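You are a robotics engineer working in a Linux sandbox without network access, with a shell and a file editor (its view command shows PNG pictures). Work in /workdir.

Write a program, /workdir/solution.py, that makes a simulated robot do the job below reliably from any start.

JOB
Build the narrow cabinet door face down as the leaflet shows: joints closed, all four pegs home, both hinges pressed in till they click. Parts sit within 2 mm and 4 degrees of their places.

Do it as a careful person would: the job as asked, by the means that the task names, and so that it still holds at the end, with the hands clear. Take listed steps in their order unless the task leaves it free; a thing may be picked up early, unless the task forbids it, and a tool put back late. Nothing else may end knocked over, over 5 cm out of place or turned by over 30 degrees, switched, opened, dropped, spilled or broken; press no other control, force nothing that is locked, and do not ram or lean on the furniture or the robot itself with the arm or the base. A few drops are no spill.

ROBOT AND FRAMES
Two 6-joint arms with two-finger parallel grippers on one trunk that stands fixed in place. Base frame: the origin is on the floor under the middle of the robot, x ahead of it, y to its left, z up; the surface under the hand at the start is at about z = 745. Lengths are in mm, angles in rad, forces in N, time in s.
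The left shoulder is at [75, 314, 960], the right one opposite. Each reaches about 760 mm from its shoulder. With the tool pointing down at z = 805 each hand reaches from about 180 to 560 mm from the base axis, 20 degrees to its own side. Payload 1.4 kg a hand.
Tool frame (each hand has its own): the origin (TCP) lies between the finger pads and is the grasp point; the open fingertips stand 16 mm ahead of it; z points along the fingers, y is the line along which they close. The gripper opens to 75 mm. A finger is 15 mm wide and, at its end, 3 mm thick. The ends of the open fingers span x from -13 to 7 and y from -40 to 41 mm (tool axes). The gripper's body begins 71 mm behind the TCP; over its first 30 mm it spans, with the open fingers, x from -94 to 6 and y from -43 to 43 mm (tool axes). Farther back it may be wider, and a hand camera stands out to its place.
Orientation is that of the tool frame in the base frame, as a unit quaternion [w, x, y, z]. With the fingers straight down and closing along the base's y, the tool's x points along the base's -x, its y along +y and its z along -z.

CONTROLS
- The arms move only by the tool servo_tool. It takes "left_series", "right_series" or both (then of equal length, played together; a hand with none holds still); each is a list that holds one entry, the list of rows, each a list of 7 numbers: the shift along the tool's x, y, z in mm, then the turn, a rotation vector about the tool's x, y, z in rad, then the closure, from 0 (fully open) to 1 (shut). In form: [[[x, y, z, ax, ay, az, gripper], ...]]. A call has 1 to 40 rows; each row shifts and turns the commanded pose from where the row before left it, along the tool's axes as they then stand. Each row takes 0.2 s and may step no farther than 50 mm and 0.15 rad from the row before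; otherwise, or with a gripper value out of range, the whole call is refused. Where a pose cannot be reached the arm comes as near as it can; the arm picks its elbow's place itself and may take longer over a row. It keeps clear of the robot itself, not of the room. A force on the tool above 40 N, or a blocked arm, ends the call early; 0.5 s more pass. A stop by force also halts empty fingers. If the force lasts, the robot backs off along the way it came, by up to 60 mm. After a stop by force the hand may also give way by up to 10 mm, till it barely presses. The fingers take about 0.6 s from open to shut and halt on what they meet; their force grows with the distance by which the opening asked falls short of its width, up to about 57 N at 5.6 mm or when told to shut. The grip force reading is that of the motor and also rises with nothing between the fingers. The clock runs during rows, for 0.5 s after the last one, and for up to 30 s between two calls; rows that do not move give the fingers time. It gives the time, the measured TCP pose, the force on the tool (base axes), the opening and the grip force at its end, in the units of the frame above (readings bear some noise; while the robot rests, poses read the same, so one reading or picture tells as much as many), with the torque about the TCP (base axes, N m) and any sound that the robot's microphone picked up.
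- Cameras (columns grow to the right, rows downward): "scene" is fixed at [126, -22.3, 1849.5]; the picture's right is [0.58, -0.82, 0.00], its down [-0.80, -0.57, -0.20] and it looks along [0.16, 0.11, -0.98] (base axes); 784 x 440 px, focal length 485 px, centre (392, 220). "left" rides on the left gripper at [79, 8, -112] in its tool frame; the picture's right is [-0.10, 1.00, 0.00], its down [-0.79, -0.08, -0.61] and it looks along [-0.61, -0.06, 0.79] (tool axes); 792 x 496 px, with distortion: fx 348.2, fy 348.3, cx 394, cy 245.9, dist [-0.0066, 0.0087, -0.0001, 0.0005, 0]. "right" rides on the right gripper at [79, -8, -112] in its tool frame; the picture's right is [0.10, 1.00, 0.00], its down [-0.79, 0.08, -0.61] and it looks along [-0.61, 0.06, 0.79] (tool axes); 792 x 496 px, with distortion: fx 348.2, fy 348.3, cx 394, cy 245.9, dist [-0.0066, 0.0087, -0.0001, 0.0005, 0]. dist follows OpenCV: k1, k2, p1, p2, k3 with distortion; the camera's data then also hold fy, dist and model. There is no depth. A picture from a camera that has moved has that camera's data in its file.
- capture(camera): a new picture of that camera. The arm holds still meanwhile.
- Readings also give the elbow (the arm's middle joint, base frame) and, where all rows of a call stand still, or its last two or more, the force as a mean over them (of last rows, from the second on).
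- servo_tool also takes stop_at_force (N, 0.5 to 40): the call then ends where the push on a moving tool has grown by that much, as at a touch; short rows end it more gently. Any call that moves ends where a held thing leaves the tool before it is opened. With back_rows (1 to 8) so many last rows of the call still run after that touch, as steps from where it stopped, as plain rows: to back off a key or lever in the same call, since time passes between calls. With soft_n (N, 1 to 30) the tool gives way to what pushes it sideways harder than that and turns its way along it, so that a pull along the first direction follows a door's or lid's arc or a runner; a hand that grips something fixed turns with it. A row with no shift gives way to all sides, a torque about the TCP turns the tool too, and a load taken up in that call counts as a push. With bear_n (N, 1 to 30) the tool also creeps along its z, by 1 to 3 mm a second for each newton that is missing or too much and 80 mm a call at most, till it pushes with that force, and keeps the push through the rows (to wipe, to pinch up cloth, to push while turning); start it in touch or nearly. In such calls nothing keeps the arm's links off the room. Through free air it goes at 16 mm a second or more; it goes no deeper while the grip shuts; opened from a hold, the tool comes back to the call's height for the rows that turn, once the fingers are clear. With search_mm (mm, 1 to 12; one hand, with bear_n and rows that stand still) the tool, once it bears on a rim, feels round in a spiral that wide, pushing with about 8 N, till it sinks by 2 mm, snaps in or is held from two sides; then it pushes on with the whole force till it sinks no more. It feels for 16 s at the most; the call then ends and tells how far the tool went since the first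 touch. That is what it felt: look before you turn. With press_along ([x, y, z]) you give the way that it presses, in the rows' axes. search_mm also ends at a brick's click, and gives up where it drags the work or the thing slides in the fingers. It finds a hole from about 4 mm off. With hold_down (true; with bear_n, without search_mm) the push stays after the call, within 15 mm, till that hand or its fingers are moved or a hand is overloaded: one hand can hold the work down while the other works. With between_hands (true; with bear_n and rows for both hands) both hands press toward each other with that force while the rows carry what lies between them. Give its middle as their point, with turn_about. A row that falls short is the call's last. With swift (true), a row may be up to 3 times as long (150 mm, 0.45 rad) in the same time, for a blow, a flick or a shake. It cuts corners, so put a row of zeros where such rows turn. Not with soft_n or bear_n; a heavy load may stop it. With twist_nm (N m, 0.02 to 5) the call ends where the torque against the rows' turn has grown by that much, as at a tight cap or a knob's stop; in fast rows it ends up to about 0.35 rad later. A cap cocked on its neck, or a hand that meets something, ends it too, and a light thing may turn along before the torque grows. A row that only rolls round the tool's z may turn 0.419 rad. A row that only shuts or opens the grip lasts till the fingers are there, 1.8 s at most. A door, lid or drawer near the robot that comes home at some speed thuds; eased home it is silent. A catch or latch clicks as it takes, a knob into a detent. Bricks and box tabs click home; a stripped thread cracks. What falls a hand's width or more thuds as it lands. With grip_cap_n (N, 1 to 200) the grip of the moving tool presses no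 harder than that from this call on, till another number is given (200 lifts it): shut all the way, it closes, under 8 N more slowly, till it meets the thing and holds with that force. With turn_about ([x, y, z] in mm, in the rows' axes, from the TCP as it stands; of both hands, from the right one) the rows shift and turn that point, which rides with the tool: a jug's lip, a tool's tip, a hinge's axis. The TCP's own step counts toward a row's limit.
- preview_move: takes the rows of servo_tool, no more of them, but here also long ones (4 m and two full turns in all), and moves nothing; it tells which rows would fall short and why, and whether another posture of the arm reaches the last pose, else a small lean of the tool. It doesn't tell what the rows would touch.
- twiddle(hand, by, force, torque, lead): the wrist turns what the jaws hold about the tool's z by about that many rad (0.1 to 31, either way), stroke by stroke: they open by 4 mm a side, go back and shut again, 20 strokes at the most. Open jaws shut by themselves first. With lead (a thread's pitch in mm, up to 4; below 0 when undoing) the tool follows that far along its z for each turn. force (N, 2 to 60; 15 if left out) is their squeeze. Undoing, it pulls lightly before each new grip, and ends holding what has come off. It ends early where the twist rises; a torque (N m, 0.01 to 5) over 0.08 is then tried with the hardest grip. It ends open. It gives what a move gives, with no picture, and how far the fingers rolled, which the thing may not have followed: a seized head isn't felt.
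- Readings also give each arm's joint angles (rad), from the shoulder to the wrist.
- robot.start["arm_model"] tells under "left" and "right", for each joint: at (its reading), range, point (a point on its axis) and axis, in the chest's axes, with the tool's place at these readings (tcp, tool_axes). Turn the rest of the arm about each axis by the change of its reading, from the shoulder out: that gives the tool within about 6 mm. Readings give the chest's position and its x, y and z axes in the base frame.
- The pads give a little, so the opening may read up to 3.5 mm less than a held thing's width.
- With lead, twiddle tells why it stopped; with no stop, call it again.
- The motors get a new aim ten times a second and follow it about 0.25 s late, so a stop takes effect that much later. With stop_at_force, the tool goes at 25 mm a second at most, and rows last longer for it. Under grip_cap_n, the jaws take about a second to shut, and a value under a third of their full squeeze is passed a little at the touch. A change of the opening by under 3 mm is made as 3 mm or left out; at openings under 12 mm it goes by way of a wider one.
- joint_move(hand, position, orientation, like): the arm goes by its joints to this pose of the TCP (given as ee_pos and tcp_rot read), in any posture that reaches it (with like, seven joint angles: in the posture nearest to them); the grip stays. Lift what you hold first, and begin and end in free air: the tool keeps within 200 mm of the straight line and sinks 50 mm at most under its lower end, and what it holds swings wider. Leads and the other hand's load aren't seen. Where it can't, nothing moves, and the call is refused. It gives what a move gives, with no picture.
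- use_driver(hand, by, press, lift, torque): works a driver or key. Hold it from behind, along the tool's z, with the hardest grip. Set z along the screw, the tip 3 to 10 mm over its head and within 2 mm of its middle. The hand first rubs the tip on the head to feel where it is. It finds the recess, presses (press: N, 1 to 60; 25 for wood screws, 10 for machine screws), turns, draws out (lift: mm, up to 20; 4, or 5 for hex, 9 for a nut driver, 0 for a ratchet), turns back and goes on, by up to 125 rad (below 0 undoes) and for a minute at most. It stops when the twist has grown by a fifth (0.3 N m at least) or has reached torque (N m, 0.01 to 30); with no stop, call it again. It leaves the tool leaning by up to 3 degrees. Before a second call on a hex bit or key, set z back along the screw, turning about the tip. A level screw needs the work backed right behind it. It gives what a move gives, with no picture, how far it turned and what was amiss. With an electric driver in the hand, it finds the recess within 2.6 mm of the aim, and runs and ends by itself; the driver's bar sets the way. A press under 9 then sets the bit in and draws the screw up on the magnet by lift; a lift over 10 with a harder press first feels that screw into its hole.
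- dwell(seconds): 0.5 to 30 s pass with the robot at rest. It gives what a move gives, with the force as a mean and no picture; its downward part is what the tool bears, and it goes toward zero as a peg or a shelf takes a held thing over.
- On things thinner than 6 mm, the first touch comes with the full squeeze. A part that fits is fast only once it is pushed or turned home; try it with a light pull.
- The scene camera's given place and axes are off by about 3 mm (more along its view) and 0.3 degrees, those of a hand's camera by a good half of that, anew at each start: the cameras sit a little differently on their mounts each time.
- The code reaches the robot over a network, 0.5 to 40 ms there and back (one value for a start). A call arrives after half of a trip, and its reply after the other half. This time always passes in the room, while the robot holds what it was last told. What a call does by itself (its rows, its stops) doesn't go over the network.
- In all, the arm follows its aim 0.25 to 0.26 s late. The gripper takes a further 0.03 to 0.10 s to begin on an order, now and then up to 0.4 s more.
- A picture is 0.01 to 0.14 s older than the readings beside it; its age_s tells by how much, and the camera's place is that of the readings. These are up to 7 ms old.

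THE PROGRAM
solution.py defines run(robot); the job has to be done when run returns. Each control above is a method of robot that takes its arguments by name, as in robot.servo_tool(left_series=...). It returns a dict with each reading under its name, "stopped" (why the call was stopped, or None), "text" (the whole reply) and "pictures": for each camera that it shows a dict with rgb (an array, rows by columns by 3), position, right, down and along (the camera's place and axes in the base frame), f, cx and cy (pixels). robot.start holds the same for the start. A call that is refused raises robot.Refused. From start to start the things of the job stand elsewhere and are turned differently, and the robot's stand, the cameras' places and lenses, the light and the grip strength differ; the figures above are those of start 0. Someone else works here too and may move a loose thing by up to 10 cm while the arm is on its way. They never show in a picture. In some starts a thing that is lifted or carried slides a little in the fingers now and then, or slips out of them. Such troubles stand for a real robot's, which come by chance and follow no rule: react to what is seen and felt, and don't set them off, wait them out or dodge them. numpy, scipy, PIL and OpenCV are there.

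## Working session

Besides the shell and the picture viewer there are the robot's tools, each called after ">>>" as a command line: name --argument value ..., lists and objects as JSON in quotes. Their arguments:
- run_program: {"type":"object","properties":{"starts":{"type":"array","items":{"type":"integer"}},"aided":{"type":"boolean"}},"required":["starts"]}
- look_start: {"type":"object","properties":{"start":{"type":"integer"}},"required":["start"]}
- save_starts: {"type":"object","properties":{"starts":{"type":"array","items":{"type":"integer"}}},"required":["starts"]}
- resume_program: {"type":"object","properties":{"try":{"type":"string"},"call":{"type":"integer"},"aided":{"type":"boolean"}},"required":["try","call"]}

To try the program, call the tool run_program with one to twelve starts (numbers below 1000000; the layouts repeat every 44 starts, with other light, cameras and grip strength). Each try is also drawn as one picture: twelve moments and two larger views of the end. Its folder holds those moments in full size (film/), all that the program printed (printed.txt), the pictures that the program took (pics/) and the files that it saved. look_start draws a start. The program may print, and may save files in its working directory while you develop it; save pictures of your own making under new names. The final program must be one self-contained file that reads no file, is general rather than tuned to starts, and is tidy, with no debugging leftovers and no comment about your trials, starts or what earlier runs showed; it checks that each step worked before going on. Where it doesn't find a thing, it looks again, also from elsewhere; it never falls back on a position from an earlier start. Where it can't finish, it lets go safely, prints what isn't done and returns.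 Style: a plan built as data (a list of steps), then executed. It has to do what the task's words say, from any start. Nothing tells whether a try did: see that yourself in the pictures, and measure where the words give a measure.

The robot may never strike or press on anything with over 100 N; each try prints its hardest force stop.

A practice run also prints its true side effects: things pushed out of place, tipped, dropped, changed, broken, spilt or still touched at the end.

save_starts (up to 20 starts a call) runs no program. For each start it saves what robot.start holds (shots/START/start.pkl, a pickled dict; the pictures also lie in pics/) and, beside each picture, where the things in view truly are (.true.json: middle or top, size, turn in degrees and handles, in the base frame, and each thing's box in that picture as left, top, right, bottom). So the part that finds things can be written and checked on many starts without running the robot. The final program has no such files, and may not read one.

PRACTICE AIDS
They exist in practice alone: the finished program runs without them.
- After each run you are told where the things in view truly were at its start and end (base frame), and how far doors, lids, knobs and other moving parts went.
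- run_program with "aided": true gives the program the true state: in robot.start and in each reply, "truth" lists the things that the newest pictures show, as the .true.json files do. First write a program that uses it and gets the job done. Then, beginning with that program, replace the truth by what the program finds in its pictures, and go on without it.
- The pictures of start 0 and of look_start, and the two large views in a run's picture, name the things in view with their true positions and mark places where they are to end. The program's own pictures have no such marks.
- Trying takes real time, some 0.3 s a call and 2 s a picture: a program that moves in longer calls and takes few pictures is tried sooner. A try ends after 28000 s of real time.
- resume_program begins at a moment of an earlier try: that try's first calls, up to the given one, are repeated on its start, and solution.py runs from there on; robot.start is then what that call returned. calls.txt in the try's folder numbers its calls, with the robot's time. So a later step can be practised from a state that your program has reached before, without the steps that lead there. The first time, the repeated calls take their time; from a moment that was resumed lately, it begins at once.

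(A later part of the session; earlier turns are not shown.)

```bash
cd /workdir; ls; wc -l src/*.py; cat cfg.py; cat stub.py; cat devrun.py
```

```text
__pycache__
build.py
cfg.py
dev.py
devrun.py
ed.py
jl.py
kin.py
mk_hinge.py
mont.py
multi.py
nt.sh
off.py
old
pics
replay.py
runs
shapes.py
shots
show.py
solution.py
src
start0
stops.py
stub.py
t.py
t2.py
t_close.py
t_dims.py
t_fing.py
t_flip.py
t_force.py
t_fric.py
t_fric2.py
t_fric3.py
t_fric4.py
t_groove.py
t_hinge.py
t_margin.py
t_noise.py
t_noise2.py
t_peg.py
t_peg2.py
t_plan.py
t_push.py
t_survey.py
tr.py
truth.py
tt.py
two.sh
v
vis.py
   168 src/p1_geometry.py
   176 src/p2_shapes.py
   183 src/p3_vision.py
   142 src/p4_chart.py
   242 src/p5_arm.py
   443 src/p6_shop.py
    54 src/p7_parts.py
   330 src/p8_hands.py
   443 src/p9_job.py
  2181 total
CKPT=None; STEPS=range(12)
import sys; sys.path.insert(0,'/workdir')
from devrun import *
import cfg
def run(robot):
    J,tap=begin(robot,cfg.CKPT)
    try:
        if cfg.CKPT: J.survey=None; del J.survey; type(J).survey=lambda s: None; J.tries.clear()
        if hasattr(cfg,'setup'): cfg.setup(J)
        left=J.execute([s for k,s in enumerate(PLAN) if k in cfg.STEPS])
        note('END',[s.name for s in left],'time',tap.time,'cpu',time.process_time())
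    except Exception: note(traceback.format_exc())
    finally: end()
"""dev harness: logs calls and views, saves checkpoints"""
import sys,pickle,time,os,traceback,copyreg,io
sys.path.insert(0,'/workdir/src')
import numpy as np
np.set_printoptions(precision=2,suppress=True,linewidth=200)
import p9_job as M
from p9_job import *
from dev import truth_pose
class Tap:
    limit=1150
    def __init__(self,robot):
        self.r=robot; self.start=robot.start; self.Refused=robot.Refused; self.n=0; self.truth=robot.start.get('truth'); self.log=[]; self.pic=None; self.all={}; self.time=0
    def __getattr__(self,name):
        if name.startswith('__'): raise AttributeError(name)
        f=getattr(self.r,name)
        def call(**k):
            if self.n>=self.limit: raise RuntimeError('call limit')
            r=f(**k); self.n+=1
            if name=='capture':
                self.truth=r.get('truth'); self.pic=r['pictures'][k['camera']]
            else:
                self.time=r.get('time',self.time); self.log.append((self.n,name,{a:b for a,b in r.items() if a not in('pictures','truth')}))
            return r
        return call
SHARED={k:v for k,v in vars(M).items() if isinstance(v,Body)}
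class P(pickle.Pickler):
    def persistent_id(s,o):
        if isinstance(o,Tap): return 'tap'
        if isinstance(o,Body):
            for k,v in SHARED.items():
                if v is o: return k
class U(pickle.Unpickler):
    def persistent_load(s,k): return s.tap if k=='tap' else SHARED[k]
STATE={}
def hook(J,tap):
    shots=STATE.setdefault('shots',[]); STATE['J']=J; STATE['tap']=tap
    pic,look=type(J).picture,type(J).look
    def picture(self,arm):
        v=pic(self,arm); p=dict(tap.pic); p['rgb']=cv2.imencode('.png',p['rgb'])[1]
        v.shot=dict(n=tap.n,pic=p,truth=tap.truth,arm=v.arm,q=v.q,effort=v.effort,opening=arm.opening,camera=v.camera,tool=v.tool,things=[],wanted=[]); shots.append(v.shot); return v
    def look_(self,arm,*w):
        before={t:t.T for t in self.things}
        v=look(self,arm,*w); self.chart.aim(v)
        v.shot.update(camera=v.camera,tool=v.tool,wanted=[self.things.index(t) for t in w],things=[(t.name,(v.tool@arm.hold if t is arm.load else t.T),v.seen[t].score if t in v.seen else None,t is arm.load) for t in self.things+[self.bench] if t.known]); return v
    type(J).picture=picture; type(J).look=look_
def save(name):
    J,tap=STATE['J'],STATE['tap']; views=J.views; J.views=[]
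    with open(name+'.ckpt','wb') as f: P(f).dump((J,tap.n))
    J.views=views; note('ckpt',name,'call',tap.n)
def begin(robot,ckpt=None):
    tap=Tap(robot)
    if ckpt:
        u=U(open(ckpt,'rb')); u.tap=tap; J,tap.n=u.load()
        fresh=door_parts()
        for a in J.arms:
            if not hasattr(a,'learnt'): a.unsure=LEAD_SPREAD.copy(); a.learnt=np.zeros((6,2))
        if not hasattr(J,'frame_y'): J.frame_y,J.panel_range=None,np.array([-2.,2.])
        for a,b in zip(J.things,fresh): a.grips,a.rests,a.least,a.weight=b.grips,b.rests,b.least,b.weight
    else: J=Job(tap)
    hook(J,tap); return J,tap
def end():
    tap=STATE['tap']
    pickle.dump(dict(shots=STATE['shots'],start=dict(tap.start),log=tap.log,trace=TRACE),open('log.pkl','wb'))
    open('notes.txt','w').write('\n'.join(NOTES)+'\n')
NOTES=[]
def note(*a):
    if 'tap' not in STATE: return
    NOTES.append('[%d] '%STATE['tap'].n+' '.join(('%.2f'%x if isinstance(x,float) else str(x)) for x in a))
    if not isinstance(STATE['tap'].r.start,dict) or STATE['tap'].r.start: open('notes.txt','a').write(NOTES[-1]+'\n')
import builtins; builtins.note=note
TRACE=[]
def trace(arm,way,before,free):
    if 'tap' in STATE: TRACE.append(dict(n=STATE['tap'].n,hand=arm.hand,way=way,before=before,free=free,aim=arm.aim.copy(),strain=arm.strain.copy(),q=arm.q.copy(),bias=arm.leads(arm.q)[0],friction=arm.leads(arm.q)[1],in_step=arm.in_step,force=arm.force,load=arm.load.name if arm.load else None))
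builtins.trace=trace
def truths():
    out={}
    for s in STATE['shots']:
        for t in s['truth'] or []: out[(t['name'],tuple(t['centre']))]=t
    return list(out.values())
def cheat(J):
    T=truths(); A=J.bored.T@inv([truth_pose(t) for t in T if 'bored' in t['name']][0])
    for key,ths in (('plain',[J.plain]),('panel',[J.panel]),('rail',J.rails),('hinge',J.hinges)):
        for th,t in zip(ths,[t for t in T if key in t['name']]):
            J.chart.put(th,A@truth_pose(t),variances(2,2,2,.05,.05,.03) if key=='hinge' else variances(2,2,.1,.001,.001,.02)); th.known=True
def survey(J):
    J.spot=lambda *a: None; J.survey(); del J.spot; cheat(J)
def tell(*keys):
    tap=STATE['tap']; note('TRUTH',*['%s %s y%d t%d;'%(t['name'].split()[-2][:5]+t['name'].split()[-1][:3],[int(c) for c in t['centre']],t['yaw']+90,t['tilt']) for t in tap.truth or [] if any(k in t['name'] for k in keys)])
builtins.tell=tell
builtins.checkpoint=lambda step: save('s%d'%(PLAN.index(step)))
```

```bash
cd /workdir; cat src/p1_geometry.py src/p2_shapes.py
```

```text
"""Builds the narrow cabinet door: rails, panel, plain stile, pegs and hinges, in the leaflet's order.

Lengths are in mm, angles in rad and forces in N. The door frame has its origin under the middle of the
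bored stile, x toward the fence, y to the left and z up.
"""
import collections
import contextlib
import itertools

import cv2
import numpy as np
from scipy.sparse.csgraph import dijkstra
from scipy.spatial import ConvexHull
from scipy.spatial.transform import Rotation


class Setback(Exception):
    """An attempt did not work; the step may be tried again."""


class OutOfReach(Setback):
    """A move was not begun, because the arm has no way there."""


# ---------------------------------------------------------------- poses

DOWN = np.diag([-1.0, 1.0, -1.0])
UP = np.array([0.0, 0.0, 1.0])
DEG = np.pi / 180


def rx(a):
    c, s = np.cos(a), np.sin(a)
    return np.array([[1, 0, 0], [0, c, -s], [0, s, c]])


def ry(a):
    c, s = np.cos(a), np.sin(a)
    return np.array([[c, 0, s], [0, 1, 0], [-s, 0, c]])


def rz(a):
    c, s = np.cos(a), np.sin(a)
    return np.array([[c, -s, 0], [s, c, 0], [0, 0, 1]])


def rot(vector):
    return cv2.Rodrigues(np.array(vector, float))[0]


def rotvec(R):
    return Rotation.from_matrix(R[:3, :3]).as_rotvec()


def pose(R=None, p=(0, 0, 0)):
    T = np.eye(4)
    if R is not None:
        T[:3, :3] = R
    T[:3, 3] = p
    return T


def at(x=0.0, y=0.0, z=0.0, yaw=0.0):
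    return pose(rz(yaw), (x, y, z))


def inv(T):
    return pose(T[:3, :3].T, -T[:3, :3].T @ T[:3, 3])


def apply(T, points):
    return np.asarray(points, float) @ T[:3, :3].T + T[:3, 3]


def unit(v):
    return v / (np.linalg.norm(v, axis=-1, keepdims=True) + 1e-12)


def nudge(T, x):
    """T shifted by x[:3] and turned about its own origin by x[3:], both along the outer axes."""
    return pose(rot(x[3:6]) @ T[:3, :3], T[:3, 3] + x[:3])


def gap(A, B):
    """The nudge that takes A to B."""
    return np.r_[B[:3, 3] - A[:3, 3], rotvec(B[:3, :3] @ A[:3, :3].T)]


def raised(T, height):
    return at(z=height) @ T


def yaw_of(T):
    return np.arctan2(-T[0, 1], T[1, 1])


def tilt_of(T):
    return np.arccos(np.clip(T[2, 2], -1, 1))


def levers(frames, axes, point):
    """How a body at point moves when it is turned about each axis through each frame's origin."""
    axes = np.array(axes)
    return np.vstack([np.cross(axes, point - np.array([F[:3, 3] for F in frames])).T, axes.T])


def carried(A, B):
    """The nudge that B gets from a nudge of A, if it rides on A."""
    return np.hstack([np.eye(6, 3), levers([A] * 3, np.eye(3), B[:3, 3])])


# ---------------------------------------------------------------- arm kinematics

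SIDE = {'left': 1, 'right': -1}
JOINT_LOW = np.array([-2.583, -1.535, 0.035, -1.535, -1.535, -2.059])
JOINT_HIGH = np.array([3.019, 2.059, 3.054, 1.535, 1.535, 2.059])
STIFFNESS = np.array([80.0, 80.0, 80.0, 10.0, 10.0, 10.0])
WRIST = np.array([-44.0, 0.0, -166.3])


def read_joints(reply, hand):
    return np.array(reply[hand + '_joint angles'])[[0, 1, 3, 4, 5, 6]] - (0, 0, 0, 0, np.pi / 2, 0)


def links(hand, q):
    """The frames of the six joints and of the tool."""
    s = SIDE[hand]
    frames = [pose(rz(-s * q[0]), (60, 300 * s, 960))]
    for R, p in ((ry(q[1]), (20, 0, 0)), (ry(q[2] - np.pi / 2), (0, 0, 264)), (ry(q[3] - np.pi / 2), (245, 0, 60)),
                 (rx(s * q[4]), (0, 0, -74)), (rz(s * q[5]), (0, 0, 0)), (DOWN, (-44, 0, -166.3))):
        frames.append(frames[-1] @ pose(R, p))
    return frames


def forward(hand, q):
    return links(hand, q)[-1]


def loads(hand, q):
    """For each joint, a measure of the weight that it bears, or else of how far it is turned."""
    L = links(hand, q)
    out = [np.hypot(*(F[:2, 3] - L[0][:2, 3])) for F in L]
    return np.r_[q[0] - 0.4, (out[4] - 350) / 300, (out[4] - out[2] - 200) / 300, (out[6] - out[3]) / 300, q[4], q[5] - 0.4]


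def jacobian(hand, q, point):
    """How a point of the tool frame moves and turns with each joint."""
    s, L = SIDE[hand], links(hand, q)
    axes = [-s * L[0][:3, 2], L[1][:3, 1], L[2][:3, 1], L[3][:3, 1], s * L[4][:3, 0], s * L[5][:3, 2]]
    return levers(L[:6], axes, apply(L[6], point))


def inverse(hand, T):
    """The joints that put the tool at T, which may be a stack of poses; NaN where that is out of reach."""
    s = SIDE[hand]
    wx, wy, wz = np.moveaxis(T[..., :3, :3] @ WRIST + T[..., :3, 3] - (60, 300 * s, 960), -1, 0)
    azimuth = np.arctan2(wy, wx)
    M, c, n = T[..., :3, :3] @ DOWN, np.cos(azimuth)[..., None], np.sin(azimuth)[..., None]
    out, across = c * M[..., 0, :] + n * M[..., 1, :], c * M[..., 1, :] - n * M[..., 0, :]
    pitch, lean = np.arctan2(out[..., 2], M[..., 2, 2]), -np.arcsin(np.clip(across[..., 2], -1, 1))
    x, z = np.hypot(wx, wy) - 20 + 74 * np.sin(pitch), wz + 74 * np.cos(pitch)
    upper, fore = 264, np.hypot(245, 60)
    cosine = (x * x + z * z - upper ** 2 - fore ** 2) / (2 * upper * fore)
    bend = np.arccos(np.where(abs(cosine) > 1, np.nan, cosine))
    shoulder = np.arctan2(x, z) - np.arctan2(fore * np.sin(bend), upper + fore * cosine)
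    elbow = bend + np.arctan2(60, 245)
    roll = np.arctan2(across[..., 0], across[..., 1])
    return np.stack([-s * azimuth, shoulder, elbow, pitch - shoulder - elbow + np.pi, s * lean, s * roll], -1)
from p1_geometry import *
# ---------------------------------------------------------------- shapes


class Solid:
    """A convex body: its planes, and its edges with the normals of the two faces that meet there."""

    def __init__(self, corners):
        self.corners = np.array(corners, float)
        hull = ConvexHull(self.corners)
        faces = hull.equations
        self.planes = np.unique(np.round(faces, 5), axis=0)
        self.edges = [(*self.corners[np.delete(triangle, k)], faces[i, :3], faces[j, :3])
                      for i, (triangle, neighbours) in enumerate(zip(hull.simplices, hull.neighbors))
                      for k, j in enumerate(neighbours) if j > i and faces[i, :3] @ faces[j, :3] < 0.9999]

    def distance(self, points):
        return (points @ self.planes[:, :3].T + self.planes[:, 3]).max(1)

    def hides(self, eye, points, grow=-0.3):
        normals = self.planes[:, :3]
        slope = (points - eye) @ normals.T
        cut = -(normals @ eye + self.planes[:, 3] - grow) / np.where(slope == 0, 1e-9, slope)
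        enter, leave = np.where(slope < 0, cut, 0).max(1), np.where(slope >= 0, cut, 1).min(1)
        return np.maximum(enter, 0) < np.minimum(leave, 1)


class Blot:
    """A dark hole, in front of which a dark thing's outline cannot be told."""

    def __init__(self, x, y, z, radius):
        self.centre, self.radius = np.array([x, y, z], float), radius

    def hides(self, eye, points, grow):
        return np.linalg.norm(np.cross(unit(points - eye), self.centre - eye), axis=1) < self.radius + grow


def box(xs, ys, zs):
    return Solid(list(itertools.product(xs, ys, zs)))


def drum(x, y, rings, sides=20):
    angles = np.arange(sides) * 2 * np.pi / sides
    return Solid([(x + r * np.cos(a), y + r * np.sin(a), z) for r, z in rings for a in angles])


class Body:
    """Convex solids with points along their edges, to measure clearances."""

    def __init__(self, solids, step=7.0):
        self.solids = solids
        self.corners = np.vstack([s.corners for s in solids])
        inner = [a + t * (b - a) for s in solids for a, b, _, _ in s.edges
                 for t in np.linspace(0, 1, int(np.linalg.norm(b - a) / step) + 2)[1:-1]]
        self.points = np.vstack([self.corners] + inner + [s.corners.mean(0) for s in solids])
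        self.low, self.high = self.corners.min(0), self.corners.max(0)
        self.middle, self.radius = (self.low + self.high) / 2, np.linalg.norm(self.high - self.low) / 2

    def distance(self, points, enough):
        near = points[(np.maximum(self.low - points, points - self.high) < enough).all(1)]
        return min([enough] + [s.distance(near).min() for s in self.solids]) if len(near) else enough


def clearance(a, place_a, b, place_b, enough=30.0):
    """The distance between two bodies, below zero where they overlap, and no more than enough."""
    T = inv(place_b) @ place_a
    middle = apply(T, a.middle)
    if np.linalg.norm(middle - np.clip(middle, b.low, b.high)) > a.radius + enough:
        return enough
    return min(b.distance(apply(T, a.points), enough), a.distance(apply(inv(T), b.points), enough))


class Shape(Body):
    """A body with the edges that a camera sees: outlines, creases, and lines and holes on its faces."""
    SMOOTH, CREASE, LINE, HOLE = range(4)

    def __init__(self, solids, holes=(), lines=(), step=3.0, bright=True):
        super().__init__(solids)
        self.bright, self.blots = bright, [Blot(*hole) for hole in holes]
        edges = [(a, b, n, m, (n - m) * np.sign(round(n[2] - m[2], 2)), self.CREASE if n @ m < 0.5 else self.SMOOTH)
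                 for s in solids for a, b, n, m in s.edges]
        edges += [(np.array(a, float), np.array(b, float), n, n, light, self.LINE) for a, b, n, light in lines]
        rows = []
        for a, b, n, m, light, kind in edges:
            length = np.linalg.norm(b - a)
            count = max(1, round(min(length / step, 5 * np.sqrt(length / step))))
            rows += [np.r_[a + (k + 0.5) / count * (b - a), (b - a) / length, n, m, light, kind] for k in range(count)]
        for x, y, z, r in holes:
            for a in np.linspace(0, 2 * np.pi, int(np.clip(2.5 * r, 12, 32)), endpoint=False):
                c, s = np.cos(a), np.sin(a)
                rows.append(np.r_[x + r * c, y + r * s, z, -s, c, 0, UP, UP, c, s, 0, self.HOLE])
        rows = np.array(rows)
        bare = [s.distance(rows[:, :3] + 0.3 * rows[:, k:k + 3]) > 0.1 for s in solids for k in (6, 9)]
        rows = rows[np.all(bare, 0) | (rows[:, 15] >= self.LINE)]
        self.edge, self.tangent, self.face_a, self.face_b, self.light = np.split(rows[:, :15], 5, axis=1)
        self.kind = rows[:, 15]

    def seen_from(self, eye):
        """Which edge points show from eye, and toward which side of each the picture is lighter."""
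        toward = unit(eye - self.edge)
        a, b = (self.face_a * toward).sum(1), (self.face_b * toward).sum(1)
        outline = (a > 0) != (b > 0)
        shows = outline | ((a > 0) & (b > 0) & (self.kind != self.SMOOTH))
        index = np.flatnonzero(shows & ((self.kind < self.LINE) | (a > 0.2)))
        for s in self.solids:
            index = index[~s.hides(eye, self.edge[index])]
        return index, np.where(outline[:, None], -(self.face_a + self.face_b), self.light)[index]


class Outline:
    """Lines that are seen whole, from one side."""
    bright = False

    def __init__(self, lines, step=2.0):
        pieces = [(a + t * (b - a), unit(b - a)) for line in lines for a, b in zip(line, line[1:])
                  for t in np.arange(0.5, np.linalg.norm(b - a), step) / np.linalg.norm(b - a)]
        self.edge, self.tangent = np.array(pieces).transpose(1, 0, 2)
        self.kind = np.full(len(pieces), Shape.LINE)

    def seen_from(self, eye):
        return np.arange(len(self.edge)), 0 * self.edge


def stile_shape(bored):
    holes = [(-12, y, 19, 4.15) for y in (-124, 124)]
    if bored:
        holes += [(3.5, y, 19, 17.6) for y in (-62, 62)] + [(-6, y + d, 19, 4.15) for y in (-62, 62) for d in (-24.5, 24.5)]
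    return Shape([box((-26, 26), (-150, 150), (0, 19))], holes, [((-26, -141, 13), (-26, 141, 13), (-1, 0, 0), UP)])


def rail_shape():
    tenons = [Solid([(s * x, y, 9.5 + z * half) for x, half in ((24, 3), (48, 3), (52, 1.5)) for y in (-17, 17) for z in (-1, 1)])
              for s in (1, -1)]
    body = [box((-24, 24), (-26, 26), (13, 19)), box((-24, 24), (-19, 26), (6, 13)), box((-24, 24), (-26, 26), (0, 6))]
    return Shape(body + tenons, [(x, 0, 12.5, 4.4) for x in (-38, 38)], step=2)


def hinge_shape():
    cup = [drum(0, 0, [(16, 0), (17.4, 2.2), (17.4, 12)], 24), drum(0, 0, [(18, 12), (18, 13)], 24)]
    flange = [box((-18.25, 0.5), (-32, 32), (12, 13))]
    dowels = [drum(-9.5, y, [(2.5, 0.5), (4.1, 3), (4.1, 12)], 10) for y in (-24.5, 24.5)]
    arm = [box((-4, 6.5), (-5.5, 5.5), (12, 23.5)), box((-5.5, 7.75), (-8, 8), (23.5, 72))]
    return Shape(cup + flange + dowels + arm, step=2, bright=False)


BORED_STILE, PLAIN_STILE, RAIL, HINGE = stile_shape(True), stile_shape(False), rail_shape(), hinge_shape()
PANEL = Shape([box((-29.5, 29.5), (-103, 103), (6.5, 12)), box((-17, 17), (-91, 91), (0, 6.5))])
PEG = Shape([drum(0, 0, [(2.8, 0), (4, 2), (4, 34), (2.8, 36)], 12)], [(0, 0, 36, 2.9)], step=1.5, bright=False)

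BOARD_Z = 754.0
BOARD, FENCE, PEG_BLOCK = box((-280.5, 254.5), (-410, 410), (-9, 0)), box((31.6, 46), (-160, 160), (0, 14)), box((-62, 12), (223, 292), (0, 12))
BENCH = Shape([BOARD, FENCE, PEG_BLOCK], step=5, bright=False)
PEG_STORE = [(-50, 235), (-50, 280), (0, 235), (0, 280)]
BENCH.blots = [Blot(x, y, 12, 4.6) for x, y in PEG_STORE]
LEAFLET = Body([Solid([(x, y, z) for x, z in ((52, 0), (218, 275), (250, 275), (250, 0)) for y in (-212, 212)])], 15)
TABLE = Body([box((-900, 900), (-900, 900), (-60, -9))], 2000)
GROUND, FITTINGS = Body([BOARD] + TABLE.solids, 2000), Body([FENCE, PEG_BLOCK])
BESIDE_BOARD = Body([box((-280, 250), (-800, -425), (-9, 40))], 25)
SHELF = Body([box((-100, 175), (-428, 428), (788, 857))], 15)

FINGER = np.array([(7, 0, 15), (7, 2.5, 15), (-6, 0, 16.4), (-6, 2.5, 16.4), (7, 25, -56), (7, 27, -72), (7, 0, -72),
                   (-60, 0, -50), (-60, 14, -50), (-62, 0, -72), (-62, 27, -72)], float)
FINGER_OUTLINE = np.array([(-43.3, 0, -38), (-5.9, 0, 16.4), (7, 0.5, 13.8), (7, 2.1, 13.8), (7, 7, -13.2), (7, 18.2, -40)])
FINGERTIP = np.array([0.5, 0.0, 15.7])
FINGER_AXIS = np.array([0.3, 0.0, 0.954])
HANDS = {}


def hand_body(opening):
    """The fingers, the palm, the fingers' slides, the wrist and the camera, in the tool frame."""
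    half = round(opening / 2)
    if half not in HANDS:
        fingers = [Solid((FINGER + (0, half, 0)) * (1, s, 1)) for s in (1, -1)]
        HANDS[half] = Body(fingers + [box((-94, 7), (-48, 48), (-104, -64)), box((-94, -50), (-half - 22, half + 22), (-72, -50)),
                                      drum(-44, 0, [(36, -104), (36, -200)], 8), box((0, 98), (-26, 26), (-140, -94))])
    return HANDS[half]
```

```bash
cd /workdir; cat src/p5_arm.py
```

```text
from p4_chart import *
# ---------------------------------------------------------------- driving one arm

LEADS = np.array([(-0.9, 6.1), (-3.1, 21.6), (-2.5, 14.4), (0.3, 13.2), (0, 14.8), (-0.7, 13.5)]) / 1000
LEADS_PER_LOAD = np.array([(0, 0), (-7.9, 20.3), (-5.3, 6.6), (-3, 6), (0, 0), (0, 0)]) / 1000
LEAD_SPREAD = np.array([variances(0.003, 0.002)] * 6)
SCATTER = np.array([0.0015, 0.003, 0.004, 0.002, 0.0013, 0.002])
SUBSETS = [np.array(bits, bool) for bits in itertools.product((0, 1), repeat=6)]


class Arm:
    """Moves a soft arm by its joints' aims, which are set ahead of the goal by the friction and by the force wanted."""

    def __init__(self, robot, hand, chart):
        self.robot, self.hand, self.chart = robot, hand, chart
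        self.reply = robot.start
        self.q = read_joints(self.reply, hand)
        self.aim, self.strain = self.q.copy(), np.zeros(6)
        self.learnt, self.unsure = np.zeros((6, 2)), LEAD_SPREAD.copy()
        self.closure, self.load, self.hold, self.width = 0.0, None, np.eye(4), 0.0
        self.in_step, self.heard = True, ''

    def leads(self, q):
        """Each joint's bias and friction: it comes to rest behind its aim by the one, plus or minus the other."""
        bias, friction = (LEADS + LEADS_PER_LOAD * loads(self.hand, q)[:, None] + self.learnt).T
        return bias, np.maximum(friction, 0.003)

    @property
    def effort(self):
        """Which way each joint was last driven against its friction, and how far it is strained beyond that."""
        bias, friction = self.leads(self.q)
        lead = self.aim - self.q - bias
        way = np.clip((lead - self.strain) / friction, -1, 1)
        return np.array([way, lead - friction * way])

    @property
    def give(self):
        """How far the true joints lie from their readings by play and flex."""
        errors = self.chart.errors[self.hand]
        return (np.array([errors[PLAY], errors[FLEX]]) * self.effort).sum(0)

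    @property
    def tool(self):
        return self.chart.tool(self.hand, self.q, self.effort)

    @property
    def opening(self):
        return self.reply[self.hand + '_opening']

    @property
    def holds(self):
        """Whether the fingers stand as far apart as they did on the load."""
        return self.load is not None and self.opening > self.width - 2.5

    @property
    def clicked(self):
        return 'snap' in self.heard or 'click' in self.heard

    @property
    def force(self):
        """What the tool presses with."""
        return -np.array(self.reply.get(self.hand + '_mean force', self.reply[self.hand + '_ft_force']))

    def presses(self, times=1.0):
        """Whether the force is so many times more than friction and a load can account for."""
        return abs(self.force[2]) > 3.5 * times or np.linalg.norm(self.force[:2]) > 5.5 * times

    def joints(self, T, margin=0.06):
        """The joints for the true tool pose T, or None where that leaves too little room to press and correct."""
        q = self.chart.joints(self.hand, T)
        if q is None or q[2] < 0.5 or (q < JOINT_LOW + margin).any() or (q > JOINT_HIGH - margin).any():
            return None
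        return q

    def take_in(self, reply):
        q = read_joints(reply, self.hand)
        self.chart.travelled(self.hand, np.linalg.norm(q - self.q))
        self.reply, self.q = reply, q
        self.heard += str(reply.get('heard') or '')
        if self.load:
            self.load.T = self.tool @ self.hold

    def send(self, aims, rest=2, pace=35.0, **options):
        """Plays the aims as rows; returns whether all of them ran."""
        rows, here = [], forward(self.hand, self.aim)
        for aim in aims:
            start, aim = self.aim, np.clip(aim, JOINT_LOW + 0.005, JOINT_HIGH - 0.005)
            move = gap(here, forward(self.hand, aim))
            count = int(max(np.linalg.norm(move[:3]) / pace, np.linalg.norm(move[3:]) / 0.11, abs(aim - start).max() / 0.15)) + 1
            for k in range(1, count + 1):
                there = forward(self.hand, start + (aim - start) * k / count)
                step = inv(here) @ there
                rows.append([*map(float, step[:3, 3]), *map(float, rotvec(step)), self.closure])
                here = there
            self.aim = aim
        rows += [[0.0] * 6 + [self.closure]] * rest
        for first in range(0, len(rows), 40):
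            self.take_in(self.robot.servo_tool(**{self.hand + '_series': [rows[first:first + 40]]}, **options))
            if self.reply['stopped']:
                self.lose_aim()
                return False
        return True

    def lose_aim(self):
        self.aim, self.in_step = self.q.copy(), False
        self.strain, self.learnt = np.zeros(6), np.zeros((6, 2))

    def resync(self):
        """Makes the commanded pose known again; the hand has to be in free air."""
        T = forward(self.hand, self.q)
        x, y, z, w = Rotation.from_matrix(T[:3, :3]).as_quat()
        aim = self.q.copy()
        try:
            self.take_in(self.robot.joint_move(hand=self.hand, position=T[:3, 3].tolist(), orientation=[w, x, y, z],
                                               like=self.reply[self.hand + '_joint angles']))
        except self.robot.Refused:
            return
        self.aim, self.in_step = aim, True
        self.strain, self.learnt = np.zeros(6), np.zeros((6, 2))

    def grip(self, opening, rest=4):
        self.closure = float(np.clip(1 - opening / 75, 0, 1))
        self.send([], rest)

    def strain_for(self, force, point):
        """How far the aims have to lead for the tool to press with force at a point of the tool frame."""
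        return self.rates(point)[:3].T @ np.array(force, float) / 1000 / STIFFNESS

    def follow(self, path, force=(0, 0, 0), point=(0, 0, 0), free=True, rest=2, pace=35.0):
        """Runs along a list of joint positions, pressing with force; in free air it learns the friction."""
        play, spring = self.chart.errors[self.hand][PLAY], 1 - self.chart.errors[self.hand][FLEX]
        before, last, way = self.q.copy(), self.q + self.give, np.zeros(6)
        old, aims, (bias, friction) = self.strain, [], self.leads(self.q)
        aim = self.q + bias + np.clip(self.aim - spring * old - self.q - bias, -friction, friction)
        self.strain = self.strain_for(force, point) + (self.strain_for(UP * self.load.weight, self.hold[:3, 3]) if self.load else 0)
        for k, q in enumerate(path):
            moves = abs(q - last) > 0.0012
            way, last = np.where(moves, np.sign(q - last), way), np.where(moves, q, last)
            bias, friction = self.leads(q)
            aim = np.where(moves, q + (friction - play) * way + bias, aim)
            aims.append(aim + spring * (old + (self.strain - old) * min(1, (k + 1) / min(len(path), 4))))
        if not self.send(aims, rest, pace):
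            raise Setback('the %s arm was stopped: %s' % (self.hand, self.reply['stopped']))
        trace(self, way, before, free)
        if free and self.presses(2.2):
            raise Setback('the %s hand has met something' % self.hand)
        if free and not self.presses():
            self.learn(way, self.q - before)

    def learn(self, way, moved):
        """A Kalman filter for each joint's bias and friction, fed with how far it has come to rest behind its aim."""
        kept = np.exp(-3 * np.linalg.norm(moved) - 0.08)
        self.learnt *= (kept if self.in_step else 1, kept)
        self.unsure = kept ** 2 * self.unsure + (1 - kept ** 2) * LEAD_SPREAD * (1 if self.in_step else 4, 1)
        bias, friction = self.leads(self.q)
        miss = np.clip(self.aim - self.strain - self.q - bias - friction * way, -0.015, 0.015)
        H = np.c_[np.ones(6), way] * ((way != 0) & ((abs(moved) > 0.002) | (miss * way > 0)))[:, None]
        PH = np.einsum('jab,jb->ja', self.unsure, H)
        gain = PH / ((PH * H).sum(1) + 0.003 ** 2)[:, None]
        self.unsure -= gain[:, :, None] * PH[:, None]
        self.learnt += gain * miss[:, None]

    def line(self, T, start=None, step=8.0):
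        """The joint positions along the straight way to the true tool pose T."""
        start = self.tool if start is None else start
        move = gap(start, T)
        count = int(max(np.linalg.norm(move[:3]) / step, np.linalg.norm(move[3:]) / (0.005 * step))) + 1
        path = [self.joints(nudge(start, move * k / count), 0.01) for k in range(1, count + 1)]
        if any(q is None for q in path):
            raise OutOfReach('the %s arm cannot reach that far' % self.hand)
        return path

    def straight(self, T, step=8.0, **how):
        self.follow(self.line(T, step=step), **how)

    def press(self, force, point):
        """Bears down with force from where the tool stands; a soft arm that does so may count as blocked."""
        try:
            self.follow([self.q + self.give] * 4, -UP * force, point, free=False, rest=3)
        except Setback:
            if 'left the tool' in self.reply['stopped']:
                raise

    def ease(self, way, back=0.6):
        """Stops pressing along way."""
        self.straight(at(*-back * way) @ self.tool, free=False, pace=12.0)
        self.unburden()

    def unburden(self):
        """Draws the aims back till the tool hardly presses, so that nothing jumps when it comes free."""
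        for again in range(7):
            if not self.presses(1.3):
                return
            if again:
                self.learnt[:, 0] -= 0.8 * self.strain_for(self.force, (0, 0, 0))
                self.in_step = False
            self.strain = np.zeros(6)
            self.send([self.q + self.leads(self.q)[0]], pace=12.0)

    def miss(self, T, point=(0, 0, 0)):
        tool = self.tool
        return np.r_[apply(T, point) - apply(tool, point), rotvec(T[:3, :3] @ tool[:3, :3].T)]

    def rates(self, point):
        """How a point of the tool moves with each joint."""
        return jacobian(self.hand, self.q + self.chart.errors[self.hand][OFFSETS], point)

    def fall(self, point):
        """How a point of the tool moves for each mm that the shoulder alone lowers it."""
        return self.rates(point)[:3, 1] / -self.rates(point)[2, 1]

    def stoop(self, drop, point):
        """Lowers a point of the tool gently by the shoulder alone, so that it stays on a known arc."""
        floor = apply(self.tool, point)[2] - min(drop, 10)
        for extra in (0, 2, 5):
            left = apply(self.tool, point)[2] - floor
            if left > 0.8 and not self.presses(1.3):
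                self.follow([self.q + self.give + np.eye(6)[1] * (left + extra) / -self.rates(point)[2, 1]], free=False, pace=4.0)

    def astray(self, T, tolerance, point, way=UP):
        """The miss in tolerances, and the weights that give it; the first two are taken across way."""
        weights = np.eye(6)
        weights[:2, 2] = -way[:2] / way[2]
        weights /= np.array(tolerance, float)[:, None]
        return weights @ self.miss(T, point), weights

    def settle(self, T, tolerance, point=(0, 0, 0), way=UP, tries=7, **how):
        """Corrects until a point of the tool is within tolerance of its place, by as few and as fine joints as will do."""
        for _ in range(tries):
            miss, weights = self.astray(T, tolerance, point, way)
            if abs(miss).max() <= 1:
                return True
            J = weights @ self.rates(point)
            options = []
            for used in SUBSETS[1:]:
                A = J[:, used]
                step = np.zeros(6)
                step[used] = np.linalg.solve(A.T @ A + 100 * np.eye(used.sum()), A.T @ miss)
                options.append((np.sum((miss - J @ step) ** 2) + 0.3 * np.sum((A * SCATTER[used]) ** 2), step))
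            step = min(options, key=lambda option: option[0])[1]
            self.follow([self.q + self.give + step], point=point, pace=6.0, **how)
        return abs(self.astray(T, tolerance, point, way)[0]).max() <= 1
```

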